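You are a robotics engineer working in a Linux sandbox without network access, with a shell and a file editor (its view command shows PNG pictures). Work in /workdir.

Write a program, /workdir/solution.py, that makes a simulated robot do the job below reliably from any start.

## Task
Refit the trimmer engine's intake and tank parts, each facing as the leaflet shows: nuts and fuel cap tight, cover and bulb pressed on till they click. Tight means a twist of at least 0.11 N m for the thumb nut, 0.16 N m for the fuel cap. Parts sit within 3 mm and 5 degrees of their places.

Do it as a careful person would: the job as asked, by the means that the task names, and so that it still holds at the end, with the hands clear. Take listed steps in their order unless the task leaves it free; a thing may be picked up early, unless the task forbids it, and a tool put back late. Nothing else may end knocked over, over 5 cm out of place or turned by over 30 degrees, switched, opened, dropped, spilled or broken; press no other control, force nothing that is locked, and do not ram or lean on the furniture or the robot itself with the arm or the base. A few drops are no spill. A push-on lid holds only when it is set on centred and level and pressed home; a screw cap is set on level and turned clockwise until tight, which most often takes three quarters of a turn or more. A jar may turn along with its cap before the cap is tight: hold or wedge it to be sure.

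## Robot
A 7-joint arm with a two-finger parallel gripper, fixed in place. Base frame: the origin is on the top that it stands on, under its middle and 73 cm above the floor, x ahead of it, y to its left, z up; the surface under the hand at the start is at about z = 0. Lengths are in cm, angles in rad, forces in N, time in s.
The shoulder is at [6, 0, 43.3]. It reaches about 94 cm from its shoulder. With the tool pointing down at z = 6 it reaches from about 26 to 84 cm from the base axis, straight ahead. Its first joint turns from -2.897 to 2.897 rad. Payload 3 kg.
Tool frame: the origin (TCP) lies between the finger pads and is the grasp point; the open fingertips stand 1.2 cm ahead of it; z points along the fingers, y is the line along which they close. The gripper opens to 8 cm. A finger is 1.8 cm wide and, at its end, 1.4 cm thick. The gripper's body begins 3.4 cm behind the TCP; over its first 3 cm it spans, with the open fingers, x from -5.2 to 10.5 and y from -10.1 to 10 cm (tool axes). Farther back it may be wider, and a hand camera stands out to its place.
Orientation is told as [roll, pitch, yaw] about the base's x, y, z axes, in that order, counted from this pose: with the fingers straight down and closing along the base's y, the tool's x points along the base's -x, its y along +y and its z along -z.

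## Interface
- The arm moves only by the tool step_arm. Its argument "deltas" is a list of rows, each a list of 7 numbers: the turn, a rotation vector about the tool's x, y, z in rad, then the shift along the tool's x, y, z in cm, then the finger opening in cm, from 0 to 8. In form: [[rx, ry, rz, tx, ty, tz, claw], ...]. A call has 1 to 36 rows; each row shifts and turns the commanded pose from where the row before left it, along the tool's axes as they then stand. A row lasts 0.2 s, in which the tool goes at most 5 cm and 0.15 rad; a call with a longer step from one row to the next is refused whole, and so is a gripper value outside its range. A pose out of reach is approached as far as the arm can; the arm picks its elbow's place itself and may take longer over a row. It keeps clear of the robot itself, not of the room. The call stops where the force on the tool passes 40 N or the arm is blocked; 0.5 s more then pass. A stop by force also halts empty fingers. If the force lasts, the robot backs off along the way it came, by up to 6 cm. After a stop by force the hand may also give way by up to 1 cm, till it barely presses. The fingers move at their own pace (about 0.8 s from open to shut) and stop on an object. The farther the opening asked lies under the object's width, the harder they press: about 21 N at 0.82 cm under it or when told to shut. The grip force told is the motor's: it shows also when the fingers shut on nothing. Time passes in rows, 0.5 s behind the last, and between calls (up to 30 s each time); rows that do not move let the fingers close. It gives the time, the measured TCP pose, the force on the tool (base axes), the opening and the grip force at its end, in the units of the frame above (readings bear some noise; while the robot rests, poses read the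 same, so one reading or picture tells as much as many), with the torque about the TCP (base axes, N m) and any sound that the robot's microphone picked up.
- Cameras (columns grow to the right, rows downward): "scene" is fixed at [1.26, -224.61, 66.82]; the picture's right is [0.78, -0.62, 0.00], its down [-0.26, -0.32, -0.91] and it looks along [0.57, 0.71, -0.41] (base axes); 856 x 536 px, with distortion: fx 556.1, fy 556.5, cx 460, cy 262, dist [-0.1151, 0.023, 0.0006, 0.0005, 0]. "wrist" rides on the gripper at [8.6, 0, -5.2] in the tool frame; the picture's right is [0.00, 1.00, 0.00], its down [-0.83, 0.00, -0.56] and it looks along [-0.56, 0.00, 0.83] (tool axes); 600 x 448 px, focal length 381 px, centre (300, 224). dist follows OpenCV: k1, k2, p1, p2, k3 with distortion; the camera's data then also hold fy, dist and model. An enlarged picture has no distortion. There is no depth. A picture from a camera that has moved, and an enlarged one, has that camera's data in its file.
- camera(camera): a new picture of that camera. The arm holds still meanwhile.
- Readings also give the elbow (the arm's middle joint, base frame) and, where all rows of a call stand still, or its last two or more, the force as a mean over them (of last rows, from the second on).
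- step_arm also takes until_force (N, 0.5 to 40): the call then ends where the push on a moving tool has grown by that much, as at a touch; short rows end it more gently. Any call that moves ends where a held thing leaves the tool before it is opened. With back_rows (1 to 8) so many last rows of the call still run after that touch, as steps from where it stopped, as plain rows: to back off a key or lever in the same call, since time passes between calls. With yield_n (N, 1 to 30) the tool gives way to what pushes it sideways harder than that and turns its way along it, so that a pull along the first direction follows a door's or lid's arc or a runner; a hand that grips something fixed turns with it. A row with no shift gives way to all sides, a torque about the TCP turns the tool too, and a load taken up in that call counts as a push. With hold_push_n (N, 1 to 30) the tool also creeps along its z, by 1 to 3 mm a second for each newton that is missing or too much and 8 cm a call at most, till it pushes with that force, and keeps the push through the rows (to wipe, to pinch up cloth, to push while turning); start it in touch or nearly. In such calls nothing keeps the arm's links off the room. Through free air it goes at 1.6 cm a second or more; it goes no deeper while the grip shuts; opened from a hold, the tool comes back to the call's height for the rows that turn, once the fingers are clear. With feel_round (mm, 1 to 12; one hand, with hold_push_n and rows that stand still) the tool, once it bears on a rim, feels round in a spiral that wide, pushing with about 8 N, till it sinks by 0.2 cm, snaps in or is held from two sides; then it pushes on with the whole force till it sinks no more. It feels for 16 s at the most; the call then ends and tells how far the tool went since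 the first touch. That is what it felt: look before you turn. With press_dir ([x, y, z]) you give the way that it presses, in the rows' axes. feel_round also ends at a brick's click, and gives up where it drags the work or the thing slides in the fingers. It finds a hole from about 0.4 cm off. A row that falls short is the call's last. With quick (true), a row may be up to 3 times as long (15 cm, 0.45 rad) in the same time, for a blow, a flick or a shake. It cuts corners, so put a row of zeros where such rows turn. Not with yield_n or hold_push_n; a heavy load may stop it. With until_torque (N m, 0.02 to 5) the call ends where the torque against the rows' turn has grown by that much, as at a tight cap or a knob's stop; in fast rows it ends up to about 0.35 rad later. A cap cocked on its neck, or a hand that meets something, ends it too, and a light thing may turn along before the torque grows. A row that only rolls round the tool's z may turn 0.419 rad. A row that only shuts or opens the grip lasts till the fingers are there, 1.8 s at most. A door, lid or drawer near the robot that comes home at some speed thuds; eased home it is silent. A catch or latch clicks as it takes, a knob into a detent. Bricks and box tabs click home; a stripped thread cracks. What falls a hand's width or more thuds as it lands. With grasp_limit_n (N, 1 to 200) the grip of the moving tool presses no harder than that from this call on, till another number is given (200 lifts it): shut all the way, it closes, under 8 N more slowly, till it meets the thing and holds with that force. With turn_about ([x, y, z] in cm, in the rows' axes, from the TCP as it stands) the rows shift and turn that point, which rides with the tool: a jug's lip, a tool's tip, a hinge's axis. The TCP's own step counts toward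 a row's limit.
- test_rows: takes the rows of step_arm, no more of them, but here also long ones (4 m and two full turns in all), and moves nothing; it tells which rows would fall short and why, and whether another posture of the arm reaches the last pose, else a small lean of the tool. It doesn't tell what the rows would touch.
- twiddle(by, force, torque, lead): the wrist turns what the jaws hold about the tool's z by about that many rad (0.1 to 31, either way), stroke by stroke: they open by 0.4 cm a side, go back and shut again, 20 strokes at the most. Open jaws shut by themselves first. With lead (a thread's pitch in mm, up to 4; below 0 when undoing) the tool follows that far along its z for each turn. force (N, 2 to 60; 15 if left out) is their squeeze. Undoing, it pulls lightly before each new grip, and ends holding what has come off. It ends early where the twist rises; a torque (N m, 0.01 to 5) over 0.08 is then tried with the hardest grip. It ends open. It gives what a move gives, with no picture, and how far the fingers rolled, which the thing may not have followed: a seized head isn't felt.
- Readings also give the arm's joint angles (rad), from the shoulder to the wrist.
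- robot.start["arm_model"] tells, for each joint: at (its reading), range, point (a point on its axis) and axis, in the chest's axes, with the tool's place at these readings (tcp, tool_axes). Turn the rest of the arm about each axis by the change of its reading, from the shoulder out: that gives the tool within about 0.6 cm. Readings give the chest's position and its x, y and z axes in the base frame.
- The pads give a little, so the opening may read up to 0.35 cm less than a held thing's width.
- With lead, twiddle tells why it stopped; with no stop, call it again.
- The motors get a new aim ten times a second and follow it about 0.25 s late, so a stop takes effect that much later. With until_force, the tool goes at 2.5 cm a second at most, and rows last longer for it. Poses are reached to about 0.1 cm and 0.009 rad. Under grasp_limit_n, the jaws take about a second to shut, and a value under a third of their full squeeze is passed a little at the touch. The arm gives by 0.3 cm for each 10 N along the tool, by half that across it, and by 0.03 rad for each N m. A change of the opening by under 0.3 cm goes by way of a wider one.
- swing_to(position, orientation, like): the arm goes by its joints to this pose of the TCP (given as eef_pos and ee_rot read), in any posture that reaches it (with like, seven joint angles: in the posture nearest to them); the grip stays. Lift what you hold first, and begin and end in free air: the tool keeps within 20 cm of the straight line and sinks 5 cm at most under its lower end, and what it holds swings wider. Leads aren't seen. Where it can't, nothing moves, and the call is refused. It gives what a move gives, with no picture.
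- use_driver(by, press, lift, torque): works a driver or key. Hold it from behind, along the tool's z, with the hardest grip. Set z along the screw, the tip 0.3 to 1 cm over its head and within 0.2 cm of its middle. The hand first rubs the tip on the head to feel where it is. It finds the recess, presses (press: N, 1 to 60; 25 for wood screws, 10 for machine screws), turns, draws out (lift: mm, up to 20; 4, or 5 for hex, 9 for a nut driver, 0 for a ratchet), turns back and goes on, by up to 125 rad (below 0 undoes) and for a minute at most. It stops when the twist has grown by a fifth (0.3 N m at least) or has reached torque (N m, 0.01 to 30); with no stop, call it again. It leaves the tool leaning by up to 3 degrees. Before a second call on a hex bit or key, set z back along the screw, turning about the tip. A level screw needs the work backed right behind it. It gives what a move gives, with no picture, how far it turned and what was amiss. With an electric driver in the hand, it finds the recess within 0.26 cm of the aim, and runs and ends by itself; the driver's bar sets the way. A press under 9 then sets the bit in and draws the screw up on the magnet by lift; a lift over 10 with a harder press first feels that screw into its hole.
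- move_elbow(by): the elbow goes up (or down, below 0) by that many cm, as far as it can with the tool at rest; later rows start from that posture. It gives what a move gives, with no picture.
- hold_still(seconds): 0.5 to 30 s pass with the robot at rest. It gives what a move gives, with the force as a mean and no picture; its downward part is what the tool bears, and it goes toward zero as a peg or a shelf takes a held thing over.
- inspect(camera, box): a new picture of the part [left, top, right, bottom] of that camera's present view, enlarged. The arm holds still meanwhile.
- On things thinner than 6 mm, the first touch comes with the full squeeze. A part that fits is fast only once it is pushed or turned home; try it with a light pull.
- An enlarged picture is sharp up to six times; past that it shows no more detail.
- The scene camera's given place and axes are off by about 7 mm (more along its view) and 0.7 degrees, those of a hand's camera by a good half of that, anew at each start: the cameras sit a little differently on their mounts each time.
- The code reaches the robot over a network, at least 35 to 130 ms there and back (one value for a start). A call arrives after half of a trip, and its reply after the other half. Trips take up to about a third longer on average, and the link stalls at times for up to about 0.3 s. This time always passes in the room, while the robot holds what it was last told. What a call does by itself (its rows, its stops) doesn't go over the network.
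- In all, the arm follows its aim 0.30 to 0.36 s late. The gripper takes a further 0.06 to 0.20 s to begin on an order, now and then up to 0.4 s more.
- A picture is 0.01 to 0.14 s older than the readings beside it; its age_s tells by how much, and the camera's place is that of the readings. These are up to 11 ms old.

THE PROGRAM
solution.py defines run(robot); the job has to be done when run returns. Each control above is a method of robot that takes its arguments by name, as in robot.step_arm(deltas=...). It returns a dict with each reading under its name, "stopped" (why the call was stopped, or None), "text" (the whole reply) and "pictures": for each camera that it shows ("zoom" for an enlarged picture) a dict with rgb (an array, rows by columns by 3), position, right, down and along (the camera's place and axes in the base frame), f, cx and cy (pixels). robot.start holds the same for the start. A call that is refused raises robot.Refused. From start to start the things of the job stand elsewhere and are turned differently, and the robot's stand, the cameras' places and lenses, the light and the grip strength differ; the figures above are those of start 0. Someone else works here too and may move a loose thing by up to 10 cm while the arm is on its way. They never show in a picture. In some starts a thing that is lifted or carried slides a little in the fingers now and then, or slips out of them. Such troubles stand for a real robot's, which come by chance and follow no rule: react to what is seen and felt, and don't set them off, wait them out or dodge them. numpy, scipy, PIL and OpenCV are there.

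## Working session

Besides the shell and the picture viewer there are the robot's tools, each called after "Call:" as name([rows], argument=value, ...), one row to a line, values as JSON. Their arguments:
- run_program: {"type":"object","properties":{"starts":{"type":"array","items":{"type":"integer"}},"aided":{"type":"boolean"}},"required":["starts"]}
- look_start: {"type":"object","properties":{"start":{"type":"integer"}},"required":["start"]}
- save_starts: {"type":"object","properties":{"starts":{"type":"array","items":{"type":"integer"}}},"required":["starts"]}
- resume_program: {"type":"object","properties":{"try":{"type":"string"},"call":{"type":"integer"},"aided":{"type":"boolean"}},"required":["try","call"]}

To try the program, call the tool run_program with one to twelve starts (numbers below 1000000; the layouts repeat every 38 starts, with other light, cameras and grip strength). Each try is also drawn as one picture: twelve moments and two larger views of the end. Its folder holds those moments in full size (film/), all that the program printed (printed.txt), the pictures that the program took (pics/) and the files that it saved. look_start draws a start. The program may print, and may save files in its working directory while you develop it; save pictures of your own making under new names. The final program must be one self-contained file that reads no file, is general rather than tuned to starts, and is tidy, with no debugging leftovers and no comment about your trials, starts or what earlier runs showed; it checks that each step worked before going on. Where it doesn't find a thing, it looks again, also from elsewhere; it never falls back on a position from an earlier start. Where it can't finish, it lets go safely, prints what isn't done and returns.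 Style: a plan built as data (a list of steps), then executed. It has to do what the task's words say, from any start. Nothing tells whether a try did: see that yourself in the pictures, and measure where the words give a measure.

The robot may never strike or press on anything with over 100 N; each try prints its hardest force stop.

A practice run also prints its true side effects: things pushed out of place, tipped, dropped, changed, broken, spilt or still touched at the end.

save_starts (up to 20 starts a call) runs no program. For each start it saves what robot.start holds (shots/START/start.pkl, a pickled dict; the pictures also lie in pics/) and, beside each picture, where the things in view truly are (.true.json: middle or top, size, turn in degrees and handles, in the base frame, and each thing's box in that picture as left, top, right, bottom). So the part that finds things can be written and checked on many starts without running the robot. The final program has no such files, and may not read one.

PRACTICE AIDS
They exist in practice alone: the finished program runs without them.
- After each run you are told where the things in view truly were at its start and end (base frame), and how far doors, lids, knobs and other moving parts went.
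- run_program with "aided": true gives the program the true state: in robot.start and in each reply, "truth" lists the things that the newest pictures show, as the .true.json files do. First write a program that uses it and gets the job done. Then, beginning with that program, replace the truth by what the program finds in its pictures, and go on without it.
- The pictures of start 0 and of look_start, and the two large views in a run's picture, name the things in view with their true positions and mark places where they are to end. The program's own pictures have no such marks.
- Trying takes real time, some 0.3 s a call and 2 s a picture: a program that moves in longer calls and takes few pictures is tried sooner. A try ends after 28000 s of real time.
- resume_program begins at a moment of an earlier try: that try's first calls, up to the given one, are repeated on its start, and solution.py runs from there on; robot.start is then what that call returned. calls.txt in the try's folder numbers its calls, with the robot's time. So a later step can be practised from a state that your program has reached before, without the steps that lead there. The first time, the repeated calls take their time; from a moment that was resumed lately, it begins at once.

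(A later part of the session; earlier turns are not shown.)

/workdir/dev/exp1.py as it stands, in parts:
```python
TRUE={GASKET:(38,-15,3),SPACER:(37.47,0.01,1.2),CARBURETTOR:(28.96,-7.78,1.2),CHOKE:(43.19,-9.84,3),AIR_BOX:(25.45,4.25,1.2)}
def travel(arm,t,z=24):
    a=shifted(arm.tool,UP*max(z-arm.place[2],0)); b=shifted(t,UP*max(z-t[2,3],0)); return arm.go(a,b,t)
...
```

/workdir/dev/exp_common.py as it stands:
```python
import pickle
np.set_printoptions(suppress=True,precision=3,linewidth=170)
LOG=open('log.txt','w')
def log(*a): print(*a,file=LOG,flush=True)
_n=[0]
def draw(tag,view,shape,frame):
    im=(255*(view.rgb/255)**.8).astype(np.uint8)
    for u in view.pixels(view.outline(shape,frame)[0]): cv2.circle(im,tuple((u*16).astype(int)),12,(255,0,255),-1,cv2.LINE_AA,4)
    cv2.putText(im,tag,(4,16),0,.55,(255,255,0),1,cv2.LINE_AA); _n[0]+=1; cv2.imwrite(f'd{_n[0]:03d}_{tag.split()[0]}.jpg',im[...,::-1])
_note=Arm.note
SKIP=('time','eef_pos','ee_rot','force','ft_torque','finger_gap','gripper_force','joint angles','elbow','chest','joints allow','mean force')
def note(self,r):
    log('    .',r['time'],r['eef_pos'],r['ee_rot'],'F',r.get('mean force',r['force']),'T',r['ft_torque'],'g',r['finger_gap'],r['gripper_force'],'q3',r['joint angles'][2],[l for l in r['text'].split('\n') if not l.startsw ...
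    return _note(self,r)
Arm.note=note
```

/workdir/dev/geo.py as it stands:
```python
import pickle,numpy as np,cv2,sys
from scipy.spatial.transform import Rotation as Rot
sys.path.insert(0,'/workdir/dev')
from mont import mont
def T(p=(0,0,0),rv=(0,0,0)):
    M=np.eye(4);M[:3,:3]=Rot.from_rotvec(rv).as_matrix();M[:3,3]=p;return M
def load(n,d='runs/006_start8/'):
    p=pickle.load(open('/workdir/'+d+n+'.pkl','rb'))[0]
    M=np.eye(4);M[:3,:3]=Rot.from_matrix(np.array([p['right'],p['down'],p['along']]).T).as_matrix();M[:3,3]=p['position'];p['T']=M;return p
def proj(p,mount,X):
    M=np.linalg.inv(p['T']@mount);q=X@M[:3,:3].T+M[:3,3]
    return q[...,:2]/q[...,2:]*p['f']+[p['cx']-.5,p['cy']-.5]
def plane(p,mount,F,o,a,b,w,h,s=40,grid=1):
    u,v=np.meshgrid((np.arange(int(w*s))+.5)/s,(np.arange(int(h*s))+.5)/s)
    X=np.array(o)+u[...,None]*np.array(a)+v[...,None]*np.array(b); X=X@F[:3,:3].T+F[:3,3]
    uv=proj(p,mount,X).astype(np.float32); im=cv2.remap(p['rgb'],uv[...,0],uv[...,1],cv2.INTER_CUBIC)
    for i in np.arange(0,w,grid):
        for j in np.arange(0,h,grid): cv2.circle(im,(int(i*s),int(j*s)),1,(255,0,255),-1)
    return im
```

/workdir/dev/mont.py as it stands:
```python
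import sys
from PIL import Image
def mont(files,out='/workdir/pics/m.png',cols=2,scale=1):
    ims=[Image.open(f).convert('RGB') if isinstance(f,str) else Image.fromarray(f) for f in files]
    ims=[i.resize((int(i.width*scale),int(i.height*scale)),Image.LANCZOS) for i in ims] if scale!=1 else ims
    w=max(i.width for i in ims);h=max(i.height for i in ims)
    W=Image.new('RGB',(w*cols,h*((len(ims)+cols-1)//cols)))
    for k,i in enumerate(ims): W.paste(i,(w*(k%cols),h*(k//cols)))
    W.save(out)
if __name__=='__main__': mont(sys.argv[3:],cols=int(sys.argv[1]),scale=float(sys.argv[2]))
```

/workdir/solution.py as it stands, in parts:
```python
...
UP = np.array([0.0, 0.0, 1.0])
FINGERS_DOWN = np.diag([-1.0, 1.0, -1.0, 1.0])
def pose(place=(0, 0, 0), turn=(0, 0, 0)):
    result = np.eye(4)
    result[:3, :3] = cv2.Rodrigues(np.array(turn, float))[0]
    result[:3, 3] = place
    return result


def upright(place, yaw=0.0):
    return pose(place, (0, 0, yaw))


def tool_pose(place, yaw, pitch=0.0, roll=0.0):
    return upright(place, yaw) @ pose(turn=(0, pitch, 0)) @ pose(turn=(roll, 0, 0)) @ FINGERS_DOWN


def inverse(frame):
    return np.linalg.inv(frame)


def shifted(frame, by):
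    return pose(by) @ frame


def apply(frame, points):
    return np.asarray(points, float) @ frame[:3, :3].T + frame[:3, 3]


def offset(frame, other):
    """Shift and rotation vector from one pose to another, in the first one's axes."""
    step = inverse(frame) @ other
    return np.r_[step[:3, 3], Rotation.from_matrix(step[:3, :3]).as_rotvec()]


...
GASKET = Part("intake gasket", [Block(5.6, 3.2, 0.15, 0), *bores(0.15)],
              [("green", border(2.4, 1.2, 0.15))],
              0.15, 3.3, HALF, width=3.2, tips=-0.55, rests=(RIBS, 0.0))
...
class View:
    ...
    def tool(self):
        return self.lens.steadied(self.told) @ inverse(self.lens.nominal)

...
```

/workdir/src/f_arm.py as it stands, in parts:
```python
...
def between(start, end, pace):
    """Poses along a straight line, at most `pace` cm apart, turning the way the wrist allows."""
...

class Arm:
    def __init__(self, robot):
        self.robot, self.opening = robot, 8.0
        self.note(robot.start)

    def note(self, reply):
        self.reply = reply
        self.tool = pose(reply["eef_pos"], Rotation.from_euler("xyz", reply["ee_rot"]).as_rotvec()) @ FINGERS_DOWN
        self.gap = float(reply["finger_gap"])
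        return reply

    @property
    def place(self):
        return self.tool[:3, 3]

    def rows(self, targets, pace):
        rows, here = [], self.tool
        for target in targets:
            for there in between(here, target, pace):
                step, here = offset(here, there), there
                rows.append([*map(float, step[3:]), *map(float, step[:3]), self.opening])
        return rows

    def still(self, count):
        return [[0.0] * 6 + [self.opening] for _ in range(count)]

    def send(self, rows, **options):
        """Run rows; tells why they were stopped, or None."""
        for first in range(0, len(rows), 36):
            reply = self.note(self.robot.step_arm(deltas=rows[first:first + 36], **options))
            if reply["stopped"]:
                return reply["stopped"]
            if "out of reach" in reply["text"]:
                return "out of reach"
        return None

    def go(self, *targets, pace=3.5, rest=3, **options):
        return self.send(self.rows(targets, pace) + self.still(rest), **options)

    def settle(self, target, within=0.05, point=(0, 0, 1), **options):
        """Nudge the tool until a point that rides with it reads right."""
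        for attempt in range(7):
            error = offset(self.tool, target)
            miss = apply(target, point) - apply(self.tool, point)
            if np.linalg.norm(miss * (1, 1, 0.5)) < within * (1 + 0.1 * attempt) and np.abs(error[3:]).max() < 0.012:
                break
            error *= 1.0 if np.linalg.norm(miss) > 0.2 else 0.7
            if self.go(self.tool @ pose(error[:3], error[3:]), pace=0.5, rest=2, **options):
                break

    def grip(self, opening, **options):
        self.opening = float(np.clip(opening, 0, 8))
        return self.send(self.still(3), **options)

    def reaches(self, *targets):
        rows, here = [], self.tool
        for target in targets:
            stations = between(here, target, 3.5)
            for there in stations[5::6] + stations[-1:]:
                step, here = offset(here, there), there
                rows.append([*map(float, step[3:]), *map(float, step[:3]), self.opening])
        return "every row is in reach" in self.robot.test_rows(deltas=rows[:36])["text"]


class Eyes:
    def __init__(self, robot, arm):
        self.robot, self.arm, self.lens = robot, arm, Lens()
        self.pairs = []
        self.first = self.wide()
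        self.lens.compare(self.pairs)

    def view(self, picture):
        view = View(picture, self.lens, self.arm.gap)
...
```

View /workdir/pics/m.png

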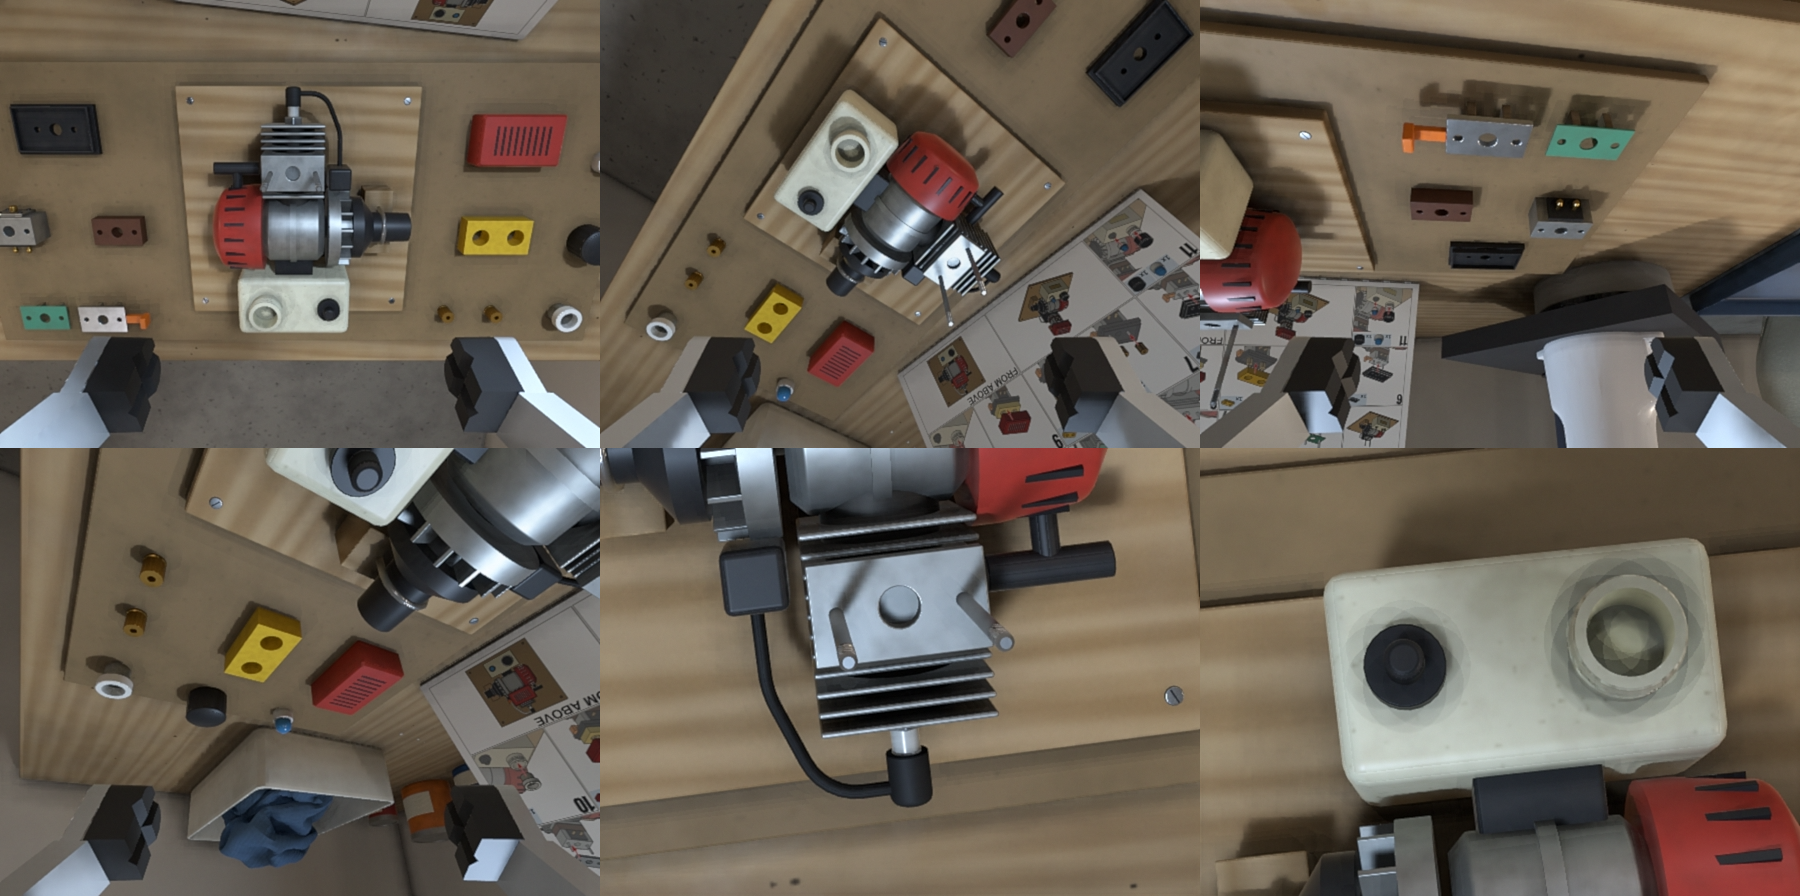

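```bash
cd /workdir && cat runs/009_start8/log.txt | cut -c1-260; grep stopped runs/007_start8/log.txt | cut -c100-; cat dev/dims.py dev/dims3.py dev/dims4.py
```

```text
arrive [ 10 -10   4  -2   1   1]
far [-7  9  2  0  2 -2] [-4 20 -3  2  2  3]
far [ 7  4 19  2  1  1] [-23  14   5  -3   0   1]
far [ 26 -28  12   1  -1  -3] [ 2 -7 26  2  3  0]
far [14 14 -1  2  2 -1] [12 22 13  0  3  0]
plain 0.03 [ 4.1 -0.5  4.   0.   3.   0. ] [3.9 4.2 5.8 0.  0.  0. ] [0.866 1.414 0.866 0.866 0.    1.414 0.866]
plain 0.1 [-0.4 -1.2 -1.   0.   3.   0. ] [4.2 2.9 4.1 0.  0.  0. ] [0.    2.    0.    1.09  1.    0.866 0.866]
[[1, 2, -7], [-1, -2, 0], [-6, -3, -2], [-8, -1, -1], [4, -6, 1], [1, -4, 6], [4, 2, -7], [2, 2, 2]]
plain 0.4 [-1.6 -5.   5.6  0.   3.   0. ] [3.1 6.1 7.2 0.  0.  0. ] [0.433 2.55  0.866 0.    1.09  2.179 1.785]
until 0.03 [ 2.4 -0.9 -2.2  0.   3.   0. ] [5.3 4.3 5.2 0.  0.  0. ] [0.433 0.866 1.09  1.92  0.    1.92  1.5  ]
until 0.1 [ 2.8 -1.   0.5  0.   3.   0. ] [4.1 3.4 4.7 0.  0.  0. ] [0.866 0.    0.433 1.    0.    0.866 1.   ]
[[0, 5, 10], [5, -5, 0], [10, 3, -5], [5, -2, -1], [-1, -1, 0], [-3, 0, -6], [0, -3, 3], [6, -5, 3]]
until 0.4 [-1.2  6.2  0.6  0.   3.   0. ] [6.2 6.1 2.3 0.  0.  0. ] [1.    2.586 0.866 2.872 1.414 1.    1.225]
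quick 0.03 [ 1.1 -0.2 -0.1  0.   3.   0. ] [4.2 3.8 5.  0.  0.  0. ] [0.866 2.179 0.866 0.866 0.    1.92  0.433]
quick 0.1 [5.4 1.6 0.8 0.  3.  0. ] [6.2 3.4 5.5 0.  0.  0. ] [0.    2.278 0.866 2.165 0.866 1.658 0.433]
[[7, -6, -4], [11, 6, -4], [11, 5, 10], [8, 0, 9], [8, 2, -2], [8, 2, 1], [-3, 2, -5], [-7, 2, 1]]
quick 0.4 [ 0.6 -2.9 -0.9  0.   3.   0. ] [1.7 2.6 3.3 0.  0.  0. ] [0.866 0.866 1.    0.    0.    1.    0.   ]
yield 0.03 [-2.9  0.   0.   0.   3.   0. ] [3.1 1.7 3.7 0.  0.  0. ] [0.    0.866 0.    0.433 0.    1.    0.5  ]
yield 0.1 [-0.6 -0.5  0.5  0.   3.   0. ] [2.7 3.  2.8 0.  0.  0. ] [0.    0.866 1.    0.433 0.    0.866 0.433]
[[2, -4, 5], [0, -4, -1], [5, 6, -2], [-1, -1, 1], [-3, 0, -1], [-2, -1, -4], [-2, 1, 3], [-4, -1, 3]]
yield 0.4 [-4.4  0.2  0.8  0.   3.   0. ] [2.3 0.8 2.1 0.  0.  0. ] [0.5   0.866 0.    0.5   0.    0.866 0.433]
[-4  0  2  0  3  0] [46.11, 20.3, 24.02] [0.283, 0.068, 0.182, 2.566, -0.026, 0.511, -0.297]
[-4  1  5  0  3  0] [46.11, 20.31, 24.02] [0.283, 0.068, 0.182, 2.566, -0.026, 0.511, -0.297]
[-12   4   7   0   3   0] [46.03, 20.34, 24.01] [0.284, 0.066, 0.183, 2.569, -0.026, 0.511, -0.297]
[-12   4  -3   0   3   0] [46.03, 20.34, 23.88] [0.284, 0.07, 0.183, 2.569, -0.028, 0.508, -0.295]
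[-10  13   1   0   3   0] [46.05, 20.43, 23.89] [0.284, 0.072, 0.183, 2.566, -0.028, 0.51, -0.293]
[-9 13  4  0  3  0] [46.06, 20.43, 23.89] [0.284, 0.072, 0.183, 2.566, -0.028, 0.51, -0.293]
[ 1 11 -2  0  3  0] [46.16, 20.41, 23.8] [0.284, 0.075, 0.182, 2.564, -0.03, 0.506, -0.293]
[ 0 11  0  0  3  0] [46.15, 20.41, 23.79] [0.284, 0.075, 0.182, 2.564, -0.03, 0.506, -0.293]
[ 0  8 -5  0  3  0] [46.15, 20.38, 23.71] [0.284, 0.079, 0.182, 2.564, -0.03, 0.504, -0.293]
[0 9 1 0 3 0] [46.15, 20.39, 23.74] [0.284, 0.077, 0.182, 2.564, -0.03, 0.504, -0.293]
[10  6  0  0  3  0] [46.25, 20.36, 23.7] [0.283, 0.079, 0.182, 2.562, -0.031, 0.506, -0.295]
[10  6  3  0  3  0] [46.25, 20.36, 23.7] [0.283, 0.079, 0.182, 2.562, -0.031, 0.506, -0.295]
.12 32.0 q3 0.155 ["stopped in row 9: the force on the tool changed by as much as was asked; the commanded pose now lies on the row's line, as far along as the tool got"]
import sys; sys.path.insert(0,'/workdir/dev')
from geo import *
from scipy.optimize import least_squares
exec(open('/workdir/src/a_head.py').read()+open('/workdir/src/b_shapes.py').read().replace('self.radius + 0.2 * abs(eye[2] - self.top)','2.5').replace('20 if self.radius < 0.45 else 40','32'))
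FIXZ=True
_l=load
def load(n):
    p=_l(n);b=pickle.load(open('/workdir/dev/bias8.pkl','rb'))[1];p['T'][:3,:3]=T(rv=-b[3:])[:3,:3]@p['T'][:3,:3];p['T'][:3,3]-=b[:3];return p
def samples(shape,eye): return np.vstack([p.edges(eye) for p in shape if p.drawn])
_line=line
def line(a,b,spacing=0,margin=0.12):
    a,b=np.array(a,float),np.array(b,float);L=np.linalg.norm(b-a);w=(b-a)/L
    return np.c_[a+np.linspace(.1,.9,12)[:,None]*(b-a),np.tile(w,(12,1))]
def measure(p,mount,F,shape,R):
    eye=apply(inverse(F),(p['T']@mount)[:3,3]); E=samples(shape,eye); vis=~hidden(shape,E[:,:3],eye)
    uv=proj(p,mount,apply(F,E[:,:3])); t=proj(p,mount,apply(F,E[:,:3]+.01*E[:,3:]))-uv; n=np.c_[-t[:,1],t[:,0]]/np.linalg.norm(t,axis=1)[:,None]
    vis&=(uv>4).all(1)&(uv<[595,443]).all(1)
    s=np.arange(-R-1,R+1.01,.25); q=(uv[:,None]+s[None,:,None]*n[:,None]).astype(np.float32)
    pr=cv2.remap(16*np.sqrt(6+cv2.GaussianBlur(p['rgb'].astype(np.float32),(0,0),1)),q[...,0],q[...,1],cv2.INTER_LINEAR)
    g=np.linalg.norm(pr[:,4:]-pr[:,:-4],axis=2); s=s[2:-2]; k=g.argmax(1)
    vis&=(k>0)&(k<len(s)-1)&(g.max(1)>2.5)
    return eye,vis,uv+s[k][:,None]*n,n,np.minimum(g.max(1)/12,1)
def solve(objs,xm,free_mount,Rs=(10,6,4,3,2.5),usef=False):
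    f0={id(p):p['f'] for o in objs for p in o['V']}
    x=np.r_[xm[:6],0,np.concatenate([np.r_[o['pose'],list(o['d'].values())] for o in objs])]; x0=x.copy()
    def un(x):
        i=7
        for o in objs:
            for p in o['V']: p['f']=f0[id(p)]*(1+x[6])
            yield o,upright(x[i:i+3],x[i+3]),o['f'](*x[i+4:i+4+len(o['d'])]),x[i:i+4+len(o['d'])]; i+=4+len(o['d'])
    W=np.ones(len(x))*2.; K=np.ones(len(x)); K[:7]=0; K[9]=0 if FIXZ else 1
    for R in Rs:
        M=[[measure(p,T(x[:3],x[3:6]),F,sh,R) for p in o['V']] for o,F,sh,_ in un(x)]
        def res(x,split=False):
            x=x0+(x-x0)*K;r=[];m=T(x[:3],x[3:6])
            for (o,F,sh,_),Ms in zip(un(x),M):
                for p,(eye,vis,q,n,w) in zip(o['V'],Ms):
                    E=samples(sh,eye); r.append((((proj(p,m,apply(F,E[:,:3]))-q)*n).sum(1)*w)[vis])
            return r if split else np.r_[np.concatenate(r),(x-x0)*W]
        def rob(x):
            r=res(x);k=len(r)-len(x); r[:k]=np.sign(r[:k])*np.sqrt(np.log1p((r[:k]/.5)**2))*.5; return r
        x=least_squares(res,x,loss='cauchy',f_scale=R/5,max_nfev=30).x; x=x0+(x-x0)*K
    print('mount',x[:7].round(4),[round(float(np.median(abs(r))),2) for r in res(x,True)])
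    ims=[]
    for o,F,sh,v in un(x):
        print(o['n'],v[:3].round(3),np.degrees(v[3]).round(2),{k:round(float(a),3) for k,a in zip(o['d'],v[4:])})
        for p in o['V']:
            m=T(x[:3],x[3:6]);eye=apply(inverse(F),(p['T']@m)[:3,3]); E=samples(sh,eye); E=E[~hidden(sh,E[:,:3],eye)]; im=(255*(p['rgb']/255)**.6).astype(np.uint8)
            for u in proj(p,m,apply(F,E[:,:3])): cv2.circle(im,tuple((u*16).astype(int)),14,(255,0,255),-1,cv2.LINE_AA,4)
            ims.append(im)
    return x[:7],ims
def holes(z,a,r,R): return [Round(r,z,x=a),Round(r,z,x=-a),Round(R,z)]
if __name__=='__main__':
    x=np.load('/workdir/dev/x8.npy')
    def eng(l,w,R,a,sr,sh,nx,ny,nz,ro,ri,sx,sy,sz,sR,tz,pr,pz):
        return [Block(l,w,0),Round(R,0),Round(sr,sh,0,x=a),Round(sr,sh,0,x=-a),Round(ro,nz,x=nx,y=ny),Round(ri,nz,x=nx,y=ny),Round(sR,sz,tz,sx,sy),Round(pr,pz,sz,sx,sy)]
    E=dict(n='engine',V=[load(f'e{i}_{k}') for i in range(9) for k in('stud','tank')],pose=[46.09,20.12,10.9,np.pi/4],f=eng,
      d=dict(l=5.6,w=3.2,R=.65,a=2,sr=.225,sh=6.8,nx=-2.8,ny=-14.3,nz=.2,ro=1.6,ri=1.25,sx=3.6,sy=-14.3,sz=-1.1,sR=1.2,tz=-1.7,pr=.58,pz=-.2))
    solve([E],x,True,usef=True)
    E['V']=[load(f'e{i}_{k}') for i in range(9) for k in('stud','tank')]
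    x,ims=solve([E],x,True); np.save('/workdir/dev/x8b.npy',x)
    mont([ims[i] for i in (2,3,10,11,12,13)],cols=3)
from dims import *
x=np.array([-0.0718,-0.0198,-0.3088,-0.0022,0.0021,-0.0009]); Y=np.radians(45)
def O(n,s,p,f,**d): return dict(n=n,V=[load(f'{s}{i}_{n}') for i in range(3)],pose=[p[0],p[1],p[2]-.03,Y],f=f,d=d)
plate=lambda l,w,h,a,r,R:[Block(l,w,h,0)]+holes(h,a,r,R)
objs=[O('gasket','l',(38,-15,3),plate,l=5.6,w=3.2,h=.15,a=2,r=.32,R=.65),
O('carb','l',(28.96,-7.78,1.2),lambda pl,pw,pt,pb:plate(5.4,3.2,2.8,2,.32,.65)+[Block(pl,pw,pt,pb)],pl=3.4,pw=3.9,pt=2.55,pb=.25),
O('choke','l',(43.19,-9.84,3),lambda h,lw,lt,lb,kl,kw,kt,kb,kx:plate(5.6,3.4,h,2,.32,.65)+[Block(2.2,lw,lt,lb,3.9),Block(kl,kw,kt,kb,kx)],h=.45,lw=1,lt=.42,lb=.03,kl=.7,kw=1.6,kt=1.5,kb=0.05,kx=5.25),
O('box','l',(25.5,4.2,1.2),lambda l,w,h,hf,l2,w2,h2,l3,w3:[Block(l,w,h,0),Block(l2,w2,h2),Block(l3,w3,h2)]+holes(h+hf,2,.32,.65),l=8.8,w=5.4,h=.8,hf=0,l2=8.2,w2=4.8,h2=1.4,l3=7.8,w3=4.4),
O('strainer','r',(83.4,30.45,1.2),lambda R,h,hb,r,ri:[Round(R,h,hb),Round(r,hb,0),Round(ri,h)],R=1.55,h=2.5,hb=1.7,r=1.12,ri=.97),
O('nut','r',(73.17,20.16,1.2),lambda R,h,ri,R2:[Round(R,h,0),Round(ri,h),Round(R2,.2,0)],R=.74,h=1.8,ri=.27,R2=.78),
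O('cover','r',(61.5,38.9,1.2),lambda l,w,h,sl,sw,sp,l2,w2:[Block(l,w,h-.25,0),Block(l2,w2,h)]+[Block(sl,sw,h,x=sp*i) for i in range(-4,5)],l=8.8,w=5.4,h=2.8,sl=.28,sw=3.05,sp=.67,l2=8.35,w2=4.95),
O('cap','r',(77.8,38.25,1.2),lambda R,h:[Round(R,h,0)],R=2.13,h=2.65),
O('bulb','r',(71.05,44.95,1.2),lambda R,h,r:[Round(R,h,0),Round(r,h+.7,h)],R=1.17,h=1.2,r=.97)]
ims=[]
for o in objs:
    _,im=solve([o],x,False,Rs=(7,5,4,3,2.5,2.5)); ims+=im
mont([ims[i] for i in (3,6,9,10,11,12,18,19)],cols=4,scale=.75)
from dims import *
x=np.load('/workdir/dev/x8.npy'); Y=np.radians(45.0)
def O(n,s,p,f,**d): return dict(n=n,V=[load(f'{s}{i}_{n}') for i in range(3)],pose=[p[0]-.03,p[1]-.06,p[2]-.05,Y],f=f,d=d)
plate=lambda l,w,h,a,r,R:[Block(l,w,h,0)]+holes(h,a,r,R)
sh=[Block(5.6,3.2,0),Round(.66,0),Round(.228,6.7,0,x=2),Round(.228,6.7,0,x=-2),Round(1.6,.24,x=-2.8,y=-14.3),Round(1.24,.24,x=-2.8,y=-14.3),Round(1.19,-.96,-1.54,3.6,-14.3)]
E=dict(n='engine',V=[load(f'e{i}_{k}') for i in range(9) for k in('stud','tank')],pose=[46.09,20.12,10.86,np.pi/4],f=lambda:sh,d={})
objs=[E,O('gasket','l',(38,-15,3),lambda h:plate(5.6,3.2,h,2,.32,.65),h=.15),
O('spacer','l',(37.5,0,1.2),lambda:[Block(5.6,3.2,1.6)]+holes(1.6,2,.32,.65)),
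O('carb','l',(29.2-.18,-7.95+.18,1.2),lambda:[Block(5.4,3.2,2.8)]+holes(2.8,2,.32,.65)),
O('choke','l',(44.2-.99,-8.8-.99,3),lambda h:plate(5.6,3.4,h,2,.32,.65),h=.45),
O('filter','r',(68.9,30.8,1.2),lambda:[Block(7.48,4.08,2)]+holes(2,2,.98,0)[:2]),
O('nut','r',(73.2,20.2,1.2),lambda:[Round(.74,1.8),Round(.28,1.8)])]
x,_=solve(objs,x,True,Rs=(9,6,4,3,3)); np.save('/workdir/dev/x8c.npy',x)
solve(objs,x,True,Rs=(9,6,4,3,3),usef=True)
```

```bash
cd /workdir && R=runs/007_start8; ls $R/*.jpg | tail -8; python3 dev/mont.py 3 1 $(ls $R/*.jpg | tail -6)
```

```text
runs/007_start8/d015_cal.jpg
runs/007_start8/d016_cal.jpg
runs/007_start8/d017_cal.jpg
runs/007_start8/d018_lie.jpg
runs/007_start8/d019_hand.jpg
runs/007_start8/d020_hand.jpg
runs/007_start8/d021_hand.jpg
runs/007_start8/d022_hand.jpg
```

View /workdir/pics/m.png

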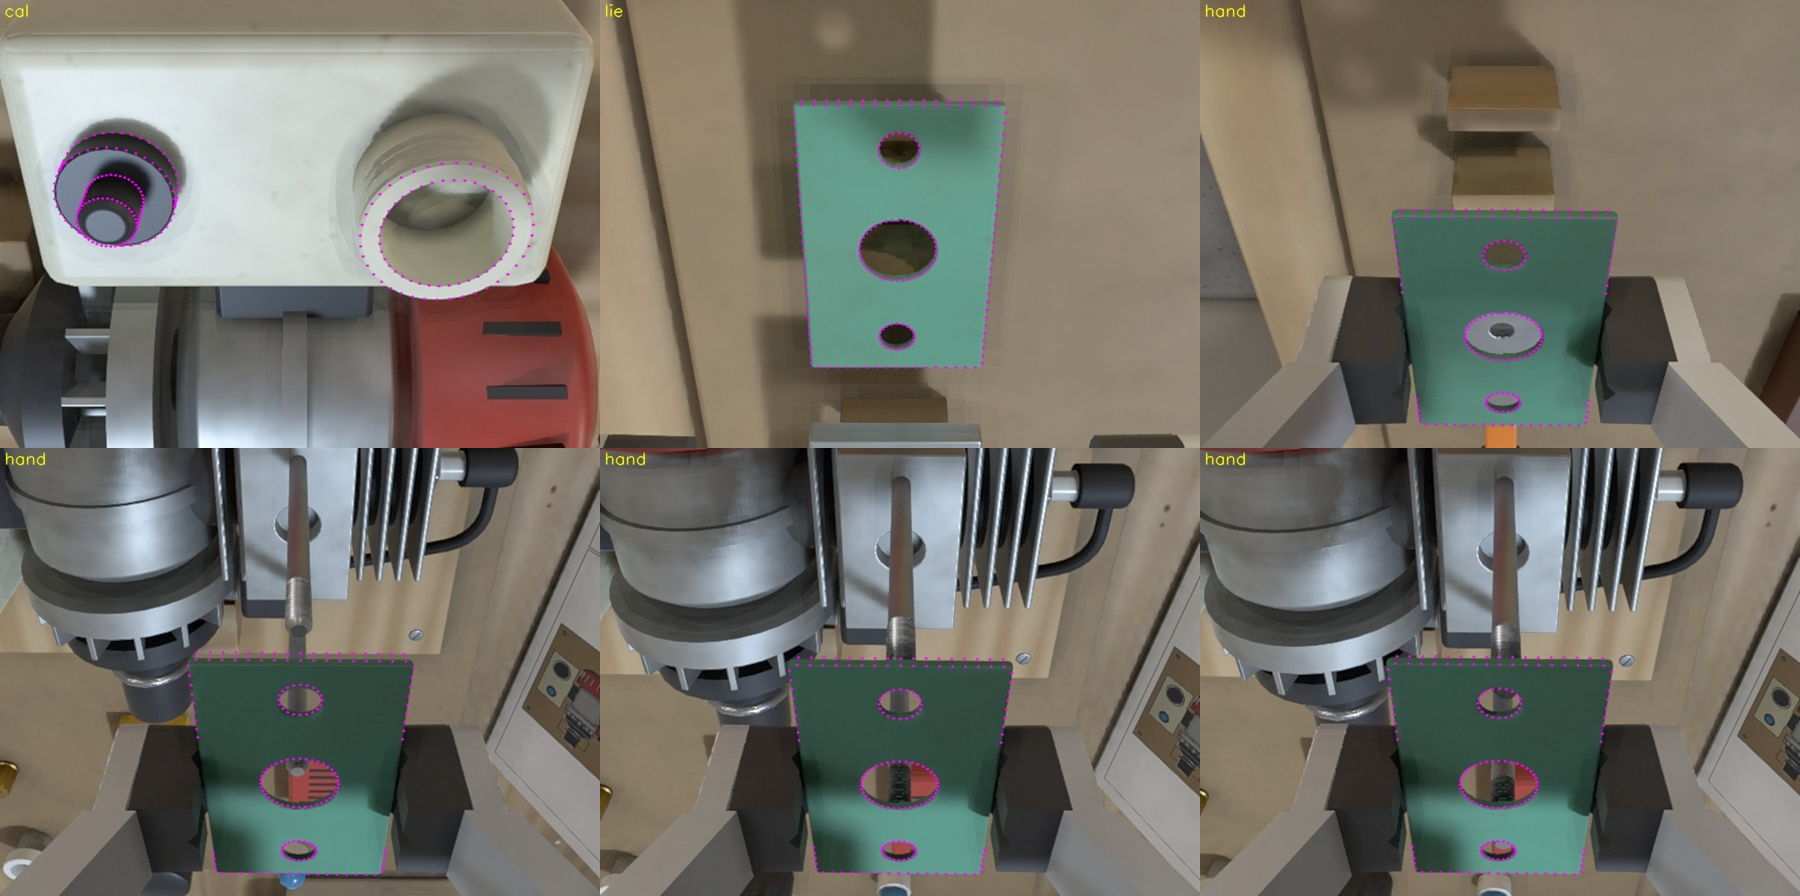

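```bash
cd /workdir && python3 - <<'EOF'
s=open('src/f_arm.py').read()
a=s.index('class Arm:'); b=s.index('class Eyes:')
new='''class Arm:
    """Moves the tool.  `aim` follows the commanded pose, which is steadier than single readings."""

    def __init__(self, robot):
        self.robot, self.opening = robot, 8.0
        self.adopt(robot.start)

    def note(self, reply):
        self.reply = reply
        self.tool = pose(reply["eef_pos"], Rotation.from_euler("xyz", reply["ee_rot"]).as_rotvec()) @ FINGERS_DOWN
        self.gap = float(reply["finger_gap"])
        return reply

    def adopt(self, reply):
        """Start afresh from a reading, after a move whose end the robot chose."""
        self.note(reply)
        self.aim, self.doubt = self.tool, np.array([0.07, 0.003]) ** 2
        return reply

    def blend(self, travel, scatter):
        self.doubt += (self.doubt[1] * travel ** 2 + 0.005 ** 2, 0.0002 ** 2)
        gain = self.doubt / (self.doubt + np.array([scatter, 0.003]) ** 2)
        error = offset(self.aim, self.tool) * np.repeat(gain, 3)
        self.aim, self.doubt = self.aim @ pose(error[:3], error[3:]), self.doubt * (1 - gain)

    @property
    def place(self):
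        return self.aim[:3, 3]

    def rows(self, targets, pace):
        rows, here = [], self.aim
        for target in targets:
            for there in between(here, target, pace):
                step = offset(here, there)
                rows.append([*step[3:].round(3).tolist(), *step[:3].round(2).tolist(), self.opening])
                here = here @ pose(rows[-1][3:6], rows[-1][:3])
        return rows

    def still(self, count):
        return [[0.0] * 6 + [self.opening] for _ in range(count)]

    def send(self, rows, **options):
        """Run rows; tells why they were stopped, or None."""
        for first in range(0, len(rows), 36):
            some = rows[first:first + 36]
            way = [self.aim]
            for row in some:
                way.append(way[-1] @ pose(row[3:6], row[:3]))
            reply = self.note(self.robot.step_arm(deltas=some, **options))
            stopped = reply["stopped"] or ("out of reach" if "out of reach" in reply["text"] else None)
            self.aim = way[-1]
            if "on the row's line" in reply["text"] and np.allclose(way[0][:3, :3], way[-1][:3, :3]):
                along = way[-1][:3, 3] - way[0][:3, 3]
                self.aim = shifted(way[-1], along * ((self.tool[:3, 3] - self.place) @ along) / (along @ along + 1e-9))
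            elif stopped or "hold_push_n" in options:
                self.adopt(reply)
            if np.linalg.norm(self.tool[:3, 3] - self.place) > 1.5:
                self.adopt(reply)
            if stopped:
                return stopped
        return None

    def push(self, target, pace, rest=2, **options):
        """A straight move that may end in touch."""
        return self.send(self.rows([target], pace) + self.still(rest), **options)

    def go(self, *targets, pace=3.5, rest=2, **options):
        """A move through free air."""
        start = self.place
        stopped = self.send(self.rows(targets, pace) + self.still(rest), **options)
        if not stopped:
            self.blend(np.linalg.norm(self.place - start), 0.03 if "yield_n" in options else 0.05 + 0.03 * pace)
        return stopped

    def grip(self, opening, **options):
        self.opening = round(float(np.clip(opening, 0, 8)), 2)
        return self.send(self.still(2), **options)

    def reaches(self, *targets):
        rows, here = [], self.aim
        for target in targets:
            stations = between(here, target, 3.5)
            for there in stations[5::6] + stations[-1:]:
                step, here = offset(here, there), there
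                rows.append([*map(float, step[3:]), *map(float, step[:3]), self.opening])
        return "every row is in reach" in self.robot.test_rows(deltas=rows[:36])["text"]


'''
open('src/f_arm.py','w').write(s[:a]+new+s[b:])
c=open('dev/exp_common.py').read()
if 'def travel' not in c:
    c+='''
E0=upright((46.15,20.3,11),np.pi/4)
def travel(arm,t,z=24):
    a=shifted(arm.aim,UP*max(z-arm.place[2],0)); b=shifted(t,UP*max(z-t[2,3],0)); return arm.go(a,b,t)
def err(arm): return np.rint(np.r_[(arm.tool[:3,3]-arm.place)*100,offset(arm.aim,arm.tool)[3:]*1000]).astype(int)
def inE(arm): return apply(inverse(E0),arm.tool[:3,3])
def snap(robot,tag,box=(150,200,450,424)):
    im=robot.inspect(camera='wrist',box=list(box))['pictures']['zoom']['rgb'][...,:3].copy()
    cv2.putText(im,tag,(4,16),0,.55,(255,255,0),1,cv2.LINE_AA); _n[0]+=1; cv2.imwrite(f'd{_n[0]:03d}_{tag.split()[0]}.jpg',im[...,::-1])
'''
    open('dev/exp_common.py','w').write(c)
EOF
cat > dev/exp3.py <<'EOF'
def run(robot):
    arm=Arm(robot)
    part=GASKET
    G=tool_pose((38.01,-14.99,3.0+.65),np.pi/4)
    arm.opening=4.8
    travel(arm,shifted(G,UP*3)); arm.go(shifted(G,UP*1),pace=.5); arm.go(G,pace=.2,yield_n=8); arm.grip(0)
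    H=inverse(arm.tool)@upright((38.01,-14.99,3),np.pi/4); H[1,3]=0; log('H',H[:3,3])
    at=lambda x,y,h:E0@pose((x,y,h))@inverse(H)
    travel(arm,at(0,0,8)); arm.go(at(0,0,7.5),pace=.2)
    for mode in (dict(),dict(yield_n=15)):
      for x,y in ((0,0),(0.1,0),(-0.1,0),(0,.1),(0,-.1),(0.2,0),(-0.2,0),(0,.2),(0,-.2)):
        arm.go(at(x,y,7.2),pace=.15,yield_n=8); e=err(arm)
        st=arm.push(at(x,y,6.3),.06,until_force=8,**mode)
        log('TRY',mode,x,y,bool(st),apply(inverse(E0),(arm.tool@H)[:3,3]),e,arm.reply['force'])
        arm.go(shifted(arm.aim,UP*1),pace=.25)
    for x,y in ((0.3,0),(-.2,.25),(0,0)):
        arm.go(at(x,y,7.2),pace=.15,yield_n=8)
        st=arm.push(at(x,y,6.3),.06,until_force=3)
        st=arm.send(arm.still(4),hold_push_n=5,feel_round=4)
        log('FEEL',x,y,st,apply(inverse(E0),(arm.tool@H)[:3,3]),arm.reply['force']); snap(robot,'feel')
        arm.go(shifted(arm.aim,UP*(19.2-arm.place[2])),pace=.25)
EOF
cat > mk.sh <<'EOF'
#!/bin/bash
cd /workdir; cat src/[a-f]_*.py dev/exp_common.py dev/$1.py > solution.py
EOF
chmod +x mk.sh; ./mk.sh exp3
```

```text
(no output)
```

Call:
run_program(starts=[8], aided=true)

```text
start 8: the program ran to its end; ended at 232 s after 75 calls; force stops 0; side effects: engine gasket is still touched; picture: runs/010_start8/film.png
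truly, at the start (base frame, cm): intake gasket middle [38.0, -15.0, 3.1], turned 45.0 degrees; spacer block middle [37.5, 0.0, 2.0], turned 45.0 degrees; carburettor middle [29.2, -7.9, 2.6], turned 45.0 degrees; choke plate middle [44.2, -8.8, 3.8], turned 45.0 degrees; air box middle [25.5, 4.2, 1.9], turned 45.0 degrees; air filter middle [68.9, 30.8, 2.2], turned 45.0 degrees; fuel strainer middle [83.4, 30.4, 2.5], turned 45.0 degrees; thumb nut middle [73.2, 20.2, 2.1], turned 45.0 degrees; thumb nut middle [77.4, 24.4, 2.1], turned 45.0 degrees; filter cover middle [61.5, 38.9, 2.6], turned 45.0 degrees; fuel cap middle [77.8, 38.2, 2.7], turned 45.0 degrees; primer bulb middle [71.1, 44.9, 2.6], turned 45.0 degrees; trimmer engine middle [50.4, 16.8, 9.5], turned 45.0 degrees; brown work board middle [50.9, 15.6, 1.5], turned 45.0 degrees; leaflet middle [32.0, 40.4, 13.3], turned 39.0 degrees
truly, at the end (base frame, cm): intake gasket middle [46.0, 20.2, 18.4], turned 49.0 degrees; spacer block middle [37.5, 0.0, 2.0], turned 45.0 degrees; carburettor middle [29.2, -8.0, 2.6], turned 45.0 degrees; choke plate middle [44.2, -8.8, 3.8], turned 45.0 degrees; air box middle [25.5, 4.2, 1.9], turned 45.0 degrees; air filter middle [68.9, 30.8, 2.2], turned 45.0 degrees; fuel strainer middle [83.4, 30.4, 2.5], turned 45.0 degrees; thumb nut middle [73.2, 20.2, 2.1], turned 45.0 degrees; thumb nut middle [77.4, 24.4, 2.1], turned 45.0 degrees; filter cover middle [61.5, 38.9, 2.6], turned 45.0 degrees; fuel cap middle [77.8, 38.2, 2.7], turned 45.0 degrees; primer bulb middle [71.1, 44.9, 2.6], turned 45.0 degrees; trimmer engine middle [50.3, 16.8, 9.5], turned 45.0 degrees; brown work board middle [50.9, 15.6, 1.5], turned 45.0 degrees; leaflet middle [32.0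, 40.4, 13.3], turned 39.0 degrees
```

```bash
cd /workdir && R=$(ls -d runs/* | tail -1); grep -v '^    \.' $R/log.txt; tail -16 $R/log.txt | cut -c1-450; python3 dev/mont.py 3 1 $R/d*.jpg
```

```text
H [-0.036  0.     0.69 ]
TRY {} 0 0 False [ 0.056 -0.01   6.37 ] [-1 -2 -2  5  1  0] [0.2, -0.7, -0.5]
TRY {} 0.1 0 True [ 0.119 -0.067  6.72 ] [-3 -2  5 -2  2  0] [-0.4, 0.0, 0.7]
TRY {} -0.1 0 False [-0.049  0.026  6.3  ] [-1  0  0  3 -1  0] [-0.6, -0.5, 1.1]
TRY {} 0 0.1 False [-0.018  0.045  6.4  ] [-4 -1 -1  4 -1  0] [0.6, 0.0, -0.2]
TRY {} 0 -0.1 False [ 0.131 -0.088  6.36 ] [-6 -1  2 -1 -4  0] [-3.2, 1.6, 2.3]
TRY {} 0.2 0 True [0.241 0.109 6.77 ] [-6  2  5 -1 -4  0] [0.3, 0.7, 0.6]
TRY {} -0.2 0 True [-0.226 -0.103  6.76 ] [ 2  2 -1 -1 -1  0] [-0.1, -0.6, 0.8]
TRY {} 0 0.2 True [0.042 0.187 6.77 ] [ 0  1 -1  5  1  1] [0.8, 0.0, 1.3]
TRY {} 0 -0.2 True [ 0.002 -0.158  6.76 ] [-1 -1  0 -1  3  0] [0.6, -0.6, 1.1]
TRY {'yield_n': 15} 0 0 False [0.004 0.017 6.32 ] [ 2 -3 -1 -1  3  0] [0.3, 0.3, -0.6]
TRY {'yield_n': 15} 0.1 0 True [0.19  0.025 6.76 ] [ 3  3 -3 -1  4  0] [0.4, 0.4, 1.1]
TRY {'yield_n': 15} -0.1 0 False [-0.058  0.037  6.3  ] [ 1  2  1 -1  1  0] [0.6, -0.1, -0.3]
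TRY {'yield_n': 15} 0 0.1 False [-0.016  0.052  6.31 ] [-2  1 -2 -1  1  0] [0.7, 0.4, -0.1]
TRY {'yield_n': 15} 0 -0.1 False [ 0.006 -0.083  6.3  ] [-2  1  0 -1  2  0] [0.0, -0.4, 0.4]
TRY {'yield_n': 15} 0.2 0 True [0.282 0.009 6.77 ] [ 1  3  0 -1  2  0] [0.8, 0.4, 0.2]
TRY {'yield_n': 15} -0.2 0 False [-0.05  -0.026  6.32 ] [ 5  7  1 -1  1  0] [0.1, -0.8, 0.6]
TRY {'yield_n': 15} 0 0.2 True [0.084 0.334 6.77 ] [-3 12  0 -1  1  0] [-0.1, 0.3, -0.2]
TRY {'yield_n': 15} 0 -0.2 False [ 0.091 -0.083  6.44 ] [ 1  9 11 -1  1  0] [-3.5, 1.1, 1.4]
FEEL 0.3 0 stopped in row 4: it sank and bears again, or is held from two sides; the commanded pose is now the measured one [0.08  0.072 2.15 ] [0.8, 1.3, 0.2]
FEEL -0.2 0.25 stopped in row 4: it sank and bears again, or is held from two sides; the commanded pose is now the measured one [0.048 0.057 2.14 ] [-0.2, 0.0, 1.4]
FEEL 0 0 None [0.023 0.018 2.25 ] [0.7, 2.4, 7.2]
FEEL 0.3 0 stopped in row 4: it sank and bears again, or is held from two sides; the commanded pose is now the measured one [0.08  0.072 2.15 ] [0.8, 1.3, 0.2]
    . 178.8 [46.14, 20.35, 19.19] [0.002, -0.002, 0.791] F [-0.03, -0.22, 0.23] T [0.01, -0.01, 0.02] g 3.14 31.7 q3 -0.002 
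    . 180.8 [45.82, 20.28, 18.9] [0.002, -0.002, 0.782] F [0.34, 0.07, -0.16] T [0.0, -0.01, -0.02] g 3.14 31.6 q3 -0.002 
    . 183.4 [45.81, 20.34, 18.44] [0.002, -0.002, 0.782] F [-0.1, 0.0, 0.9] T [0.02, -0.01, -0.02] g 3.14 31.7 q3 -0.002 ["stopped in row 10: the force on the tool changed by as much as was asked; the commanded pose now lies on the row's line, as far along as the tool got"]
    . 183.4 [45.81, 20.34, 18.44] [0.002, -0.002, 0.782] F [-0.1, 0.0, 0.9] T [0.02, -0.01, -0.02] g 3.14 31.7 q3 -0.002 ["stopped in row 10: the force on the tool changed by as much as was asked; the commanded pose now lies on the row's line, as far along as the tool got"]
    . 193.1 [46.12, 20.35, 13.83] [0.0, 0.003, 0.784] F [0.02, -0.15, 2.12] T [0.05, -0.02, 0.06] g 3.14 32.5 q3 -0.002 ['the tool went since the first touch: [0.32, 0.01, -4.6]', 'stopped in row 4: it sank and bears again, or is held from two sides; the commanded pose is now the measured one']
    . 193.1 [46.12, 20.35, 13.83] [0.0, 0.003, 0.784] F [0.02, -0.15, 2.12] T [0.05, -0.02, 0.06] g 3.14 32.5 q3 -0.002 ['the tool went since the first touch: [0.32, 0.01, -4.6]', 'stopped in row 4: it sank and bears again, or is held from two sides; the commanded pose is now the measured one']
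FEEL -0.2 0.25 stopped in row 4: it sank and bears again, or is held from two sides; the commanded pose is now the measured one [0.048 0.057 2.14 ] [-0.2, 0.0, 1.4]
    . 198.8 [46.01, 20.43, 19.24] [-0.002, 0.004, 0.782] F [-0.02, -0.23, -0.32] T [0.01, -0.01, 0.02] g 3.14 32.1 q3 0.0 
    . 200.5 [46.13, 20.27, 18.92] [-0.002, 0.004, 0.782] F [0.22, 0.14, -0.05] T [-0.02, 0.01, 0.0] g 3.14 31.8 q3 0.0 
    . 203.4 [46.17, 20.37, 18.36] [-0.002, 0.004, 0.782] F [-0.8, -0.4, 0.3] T [-0.04, -0.02, 0.0] g 3.14 31.7 q3 0.0 ["stopped in row 12: the force on the tool changed by as much as was asked; the commanded pose now lies on the row's line, as far along as the tool got"]
    . 203.4 [46.17, 20.37, 18.36] [-0.002, 0.004, 0.782] F [-0.8, -0.4, 0.3] T [-0.04, -0.02, 0.0] g 3.14 31.7 q3 0.0 ["stopped in row 12: the force on the tool changed by as much as was asked; the commanded pose now lies on the row's line, as far along as the tool got"]
    . 226.2 [46.13, 20.3, 13.94] [0.002, -0.002, 0.843] F [0.03, 0.44, 3.19] T [-0.18, 0.04, -0.59] g 3.14 32.0 q3 0.03 ['the tool went since the first touch: [-0.04, -0.04, 0.09]']
    . 226.2 [46.13, 20.3, 13.94] [0.002, -0.002, 0.843] F [0.03, 0.44, 3.19] T [-0.18, 0.04, -0.59] g 3.14 32.0 q3 0.03 ['the tool went since the first touch: [-0.04, -0.04, 0.09]']
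FEEL 0 0 None [0.023 0.018 2.25 ] [0.7, 2.4, 7.2]
    . 231.8 [45.98, 20.15, 18.94] [0.007, -0.005, 0.864] F [-0.1, 0.09, -0.19] T [0.02, -0.01, -0.01] g 3.14 32.0 q3 0.061 
```

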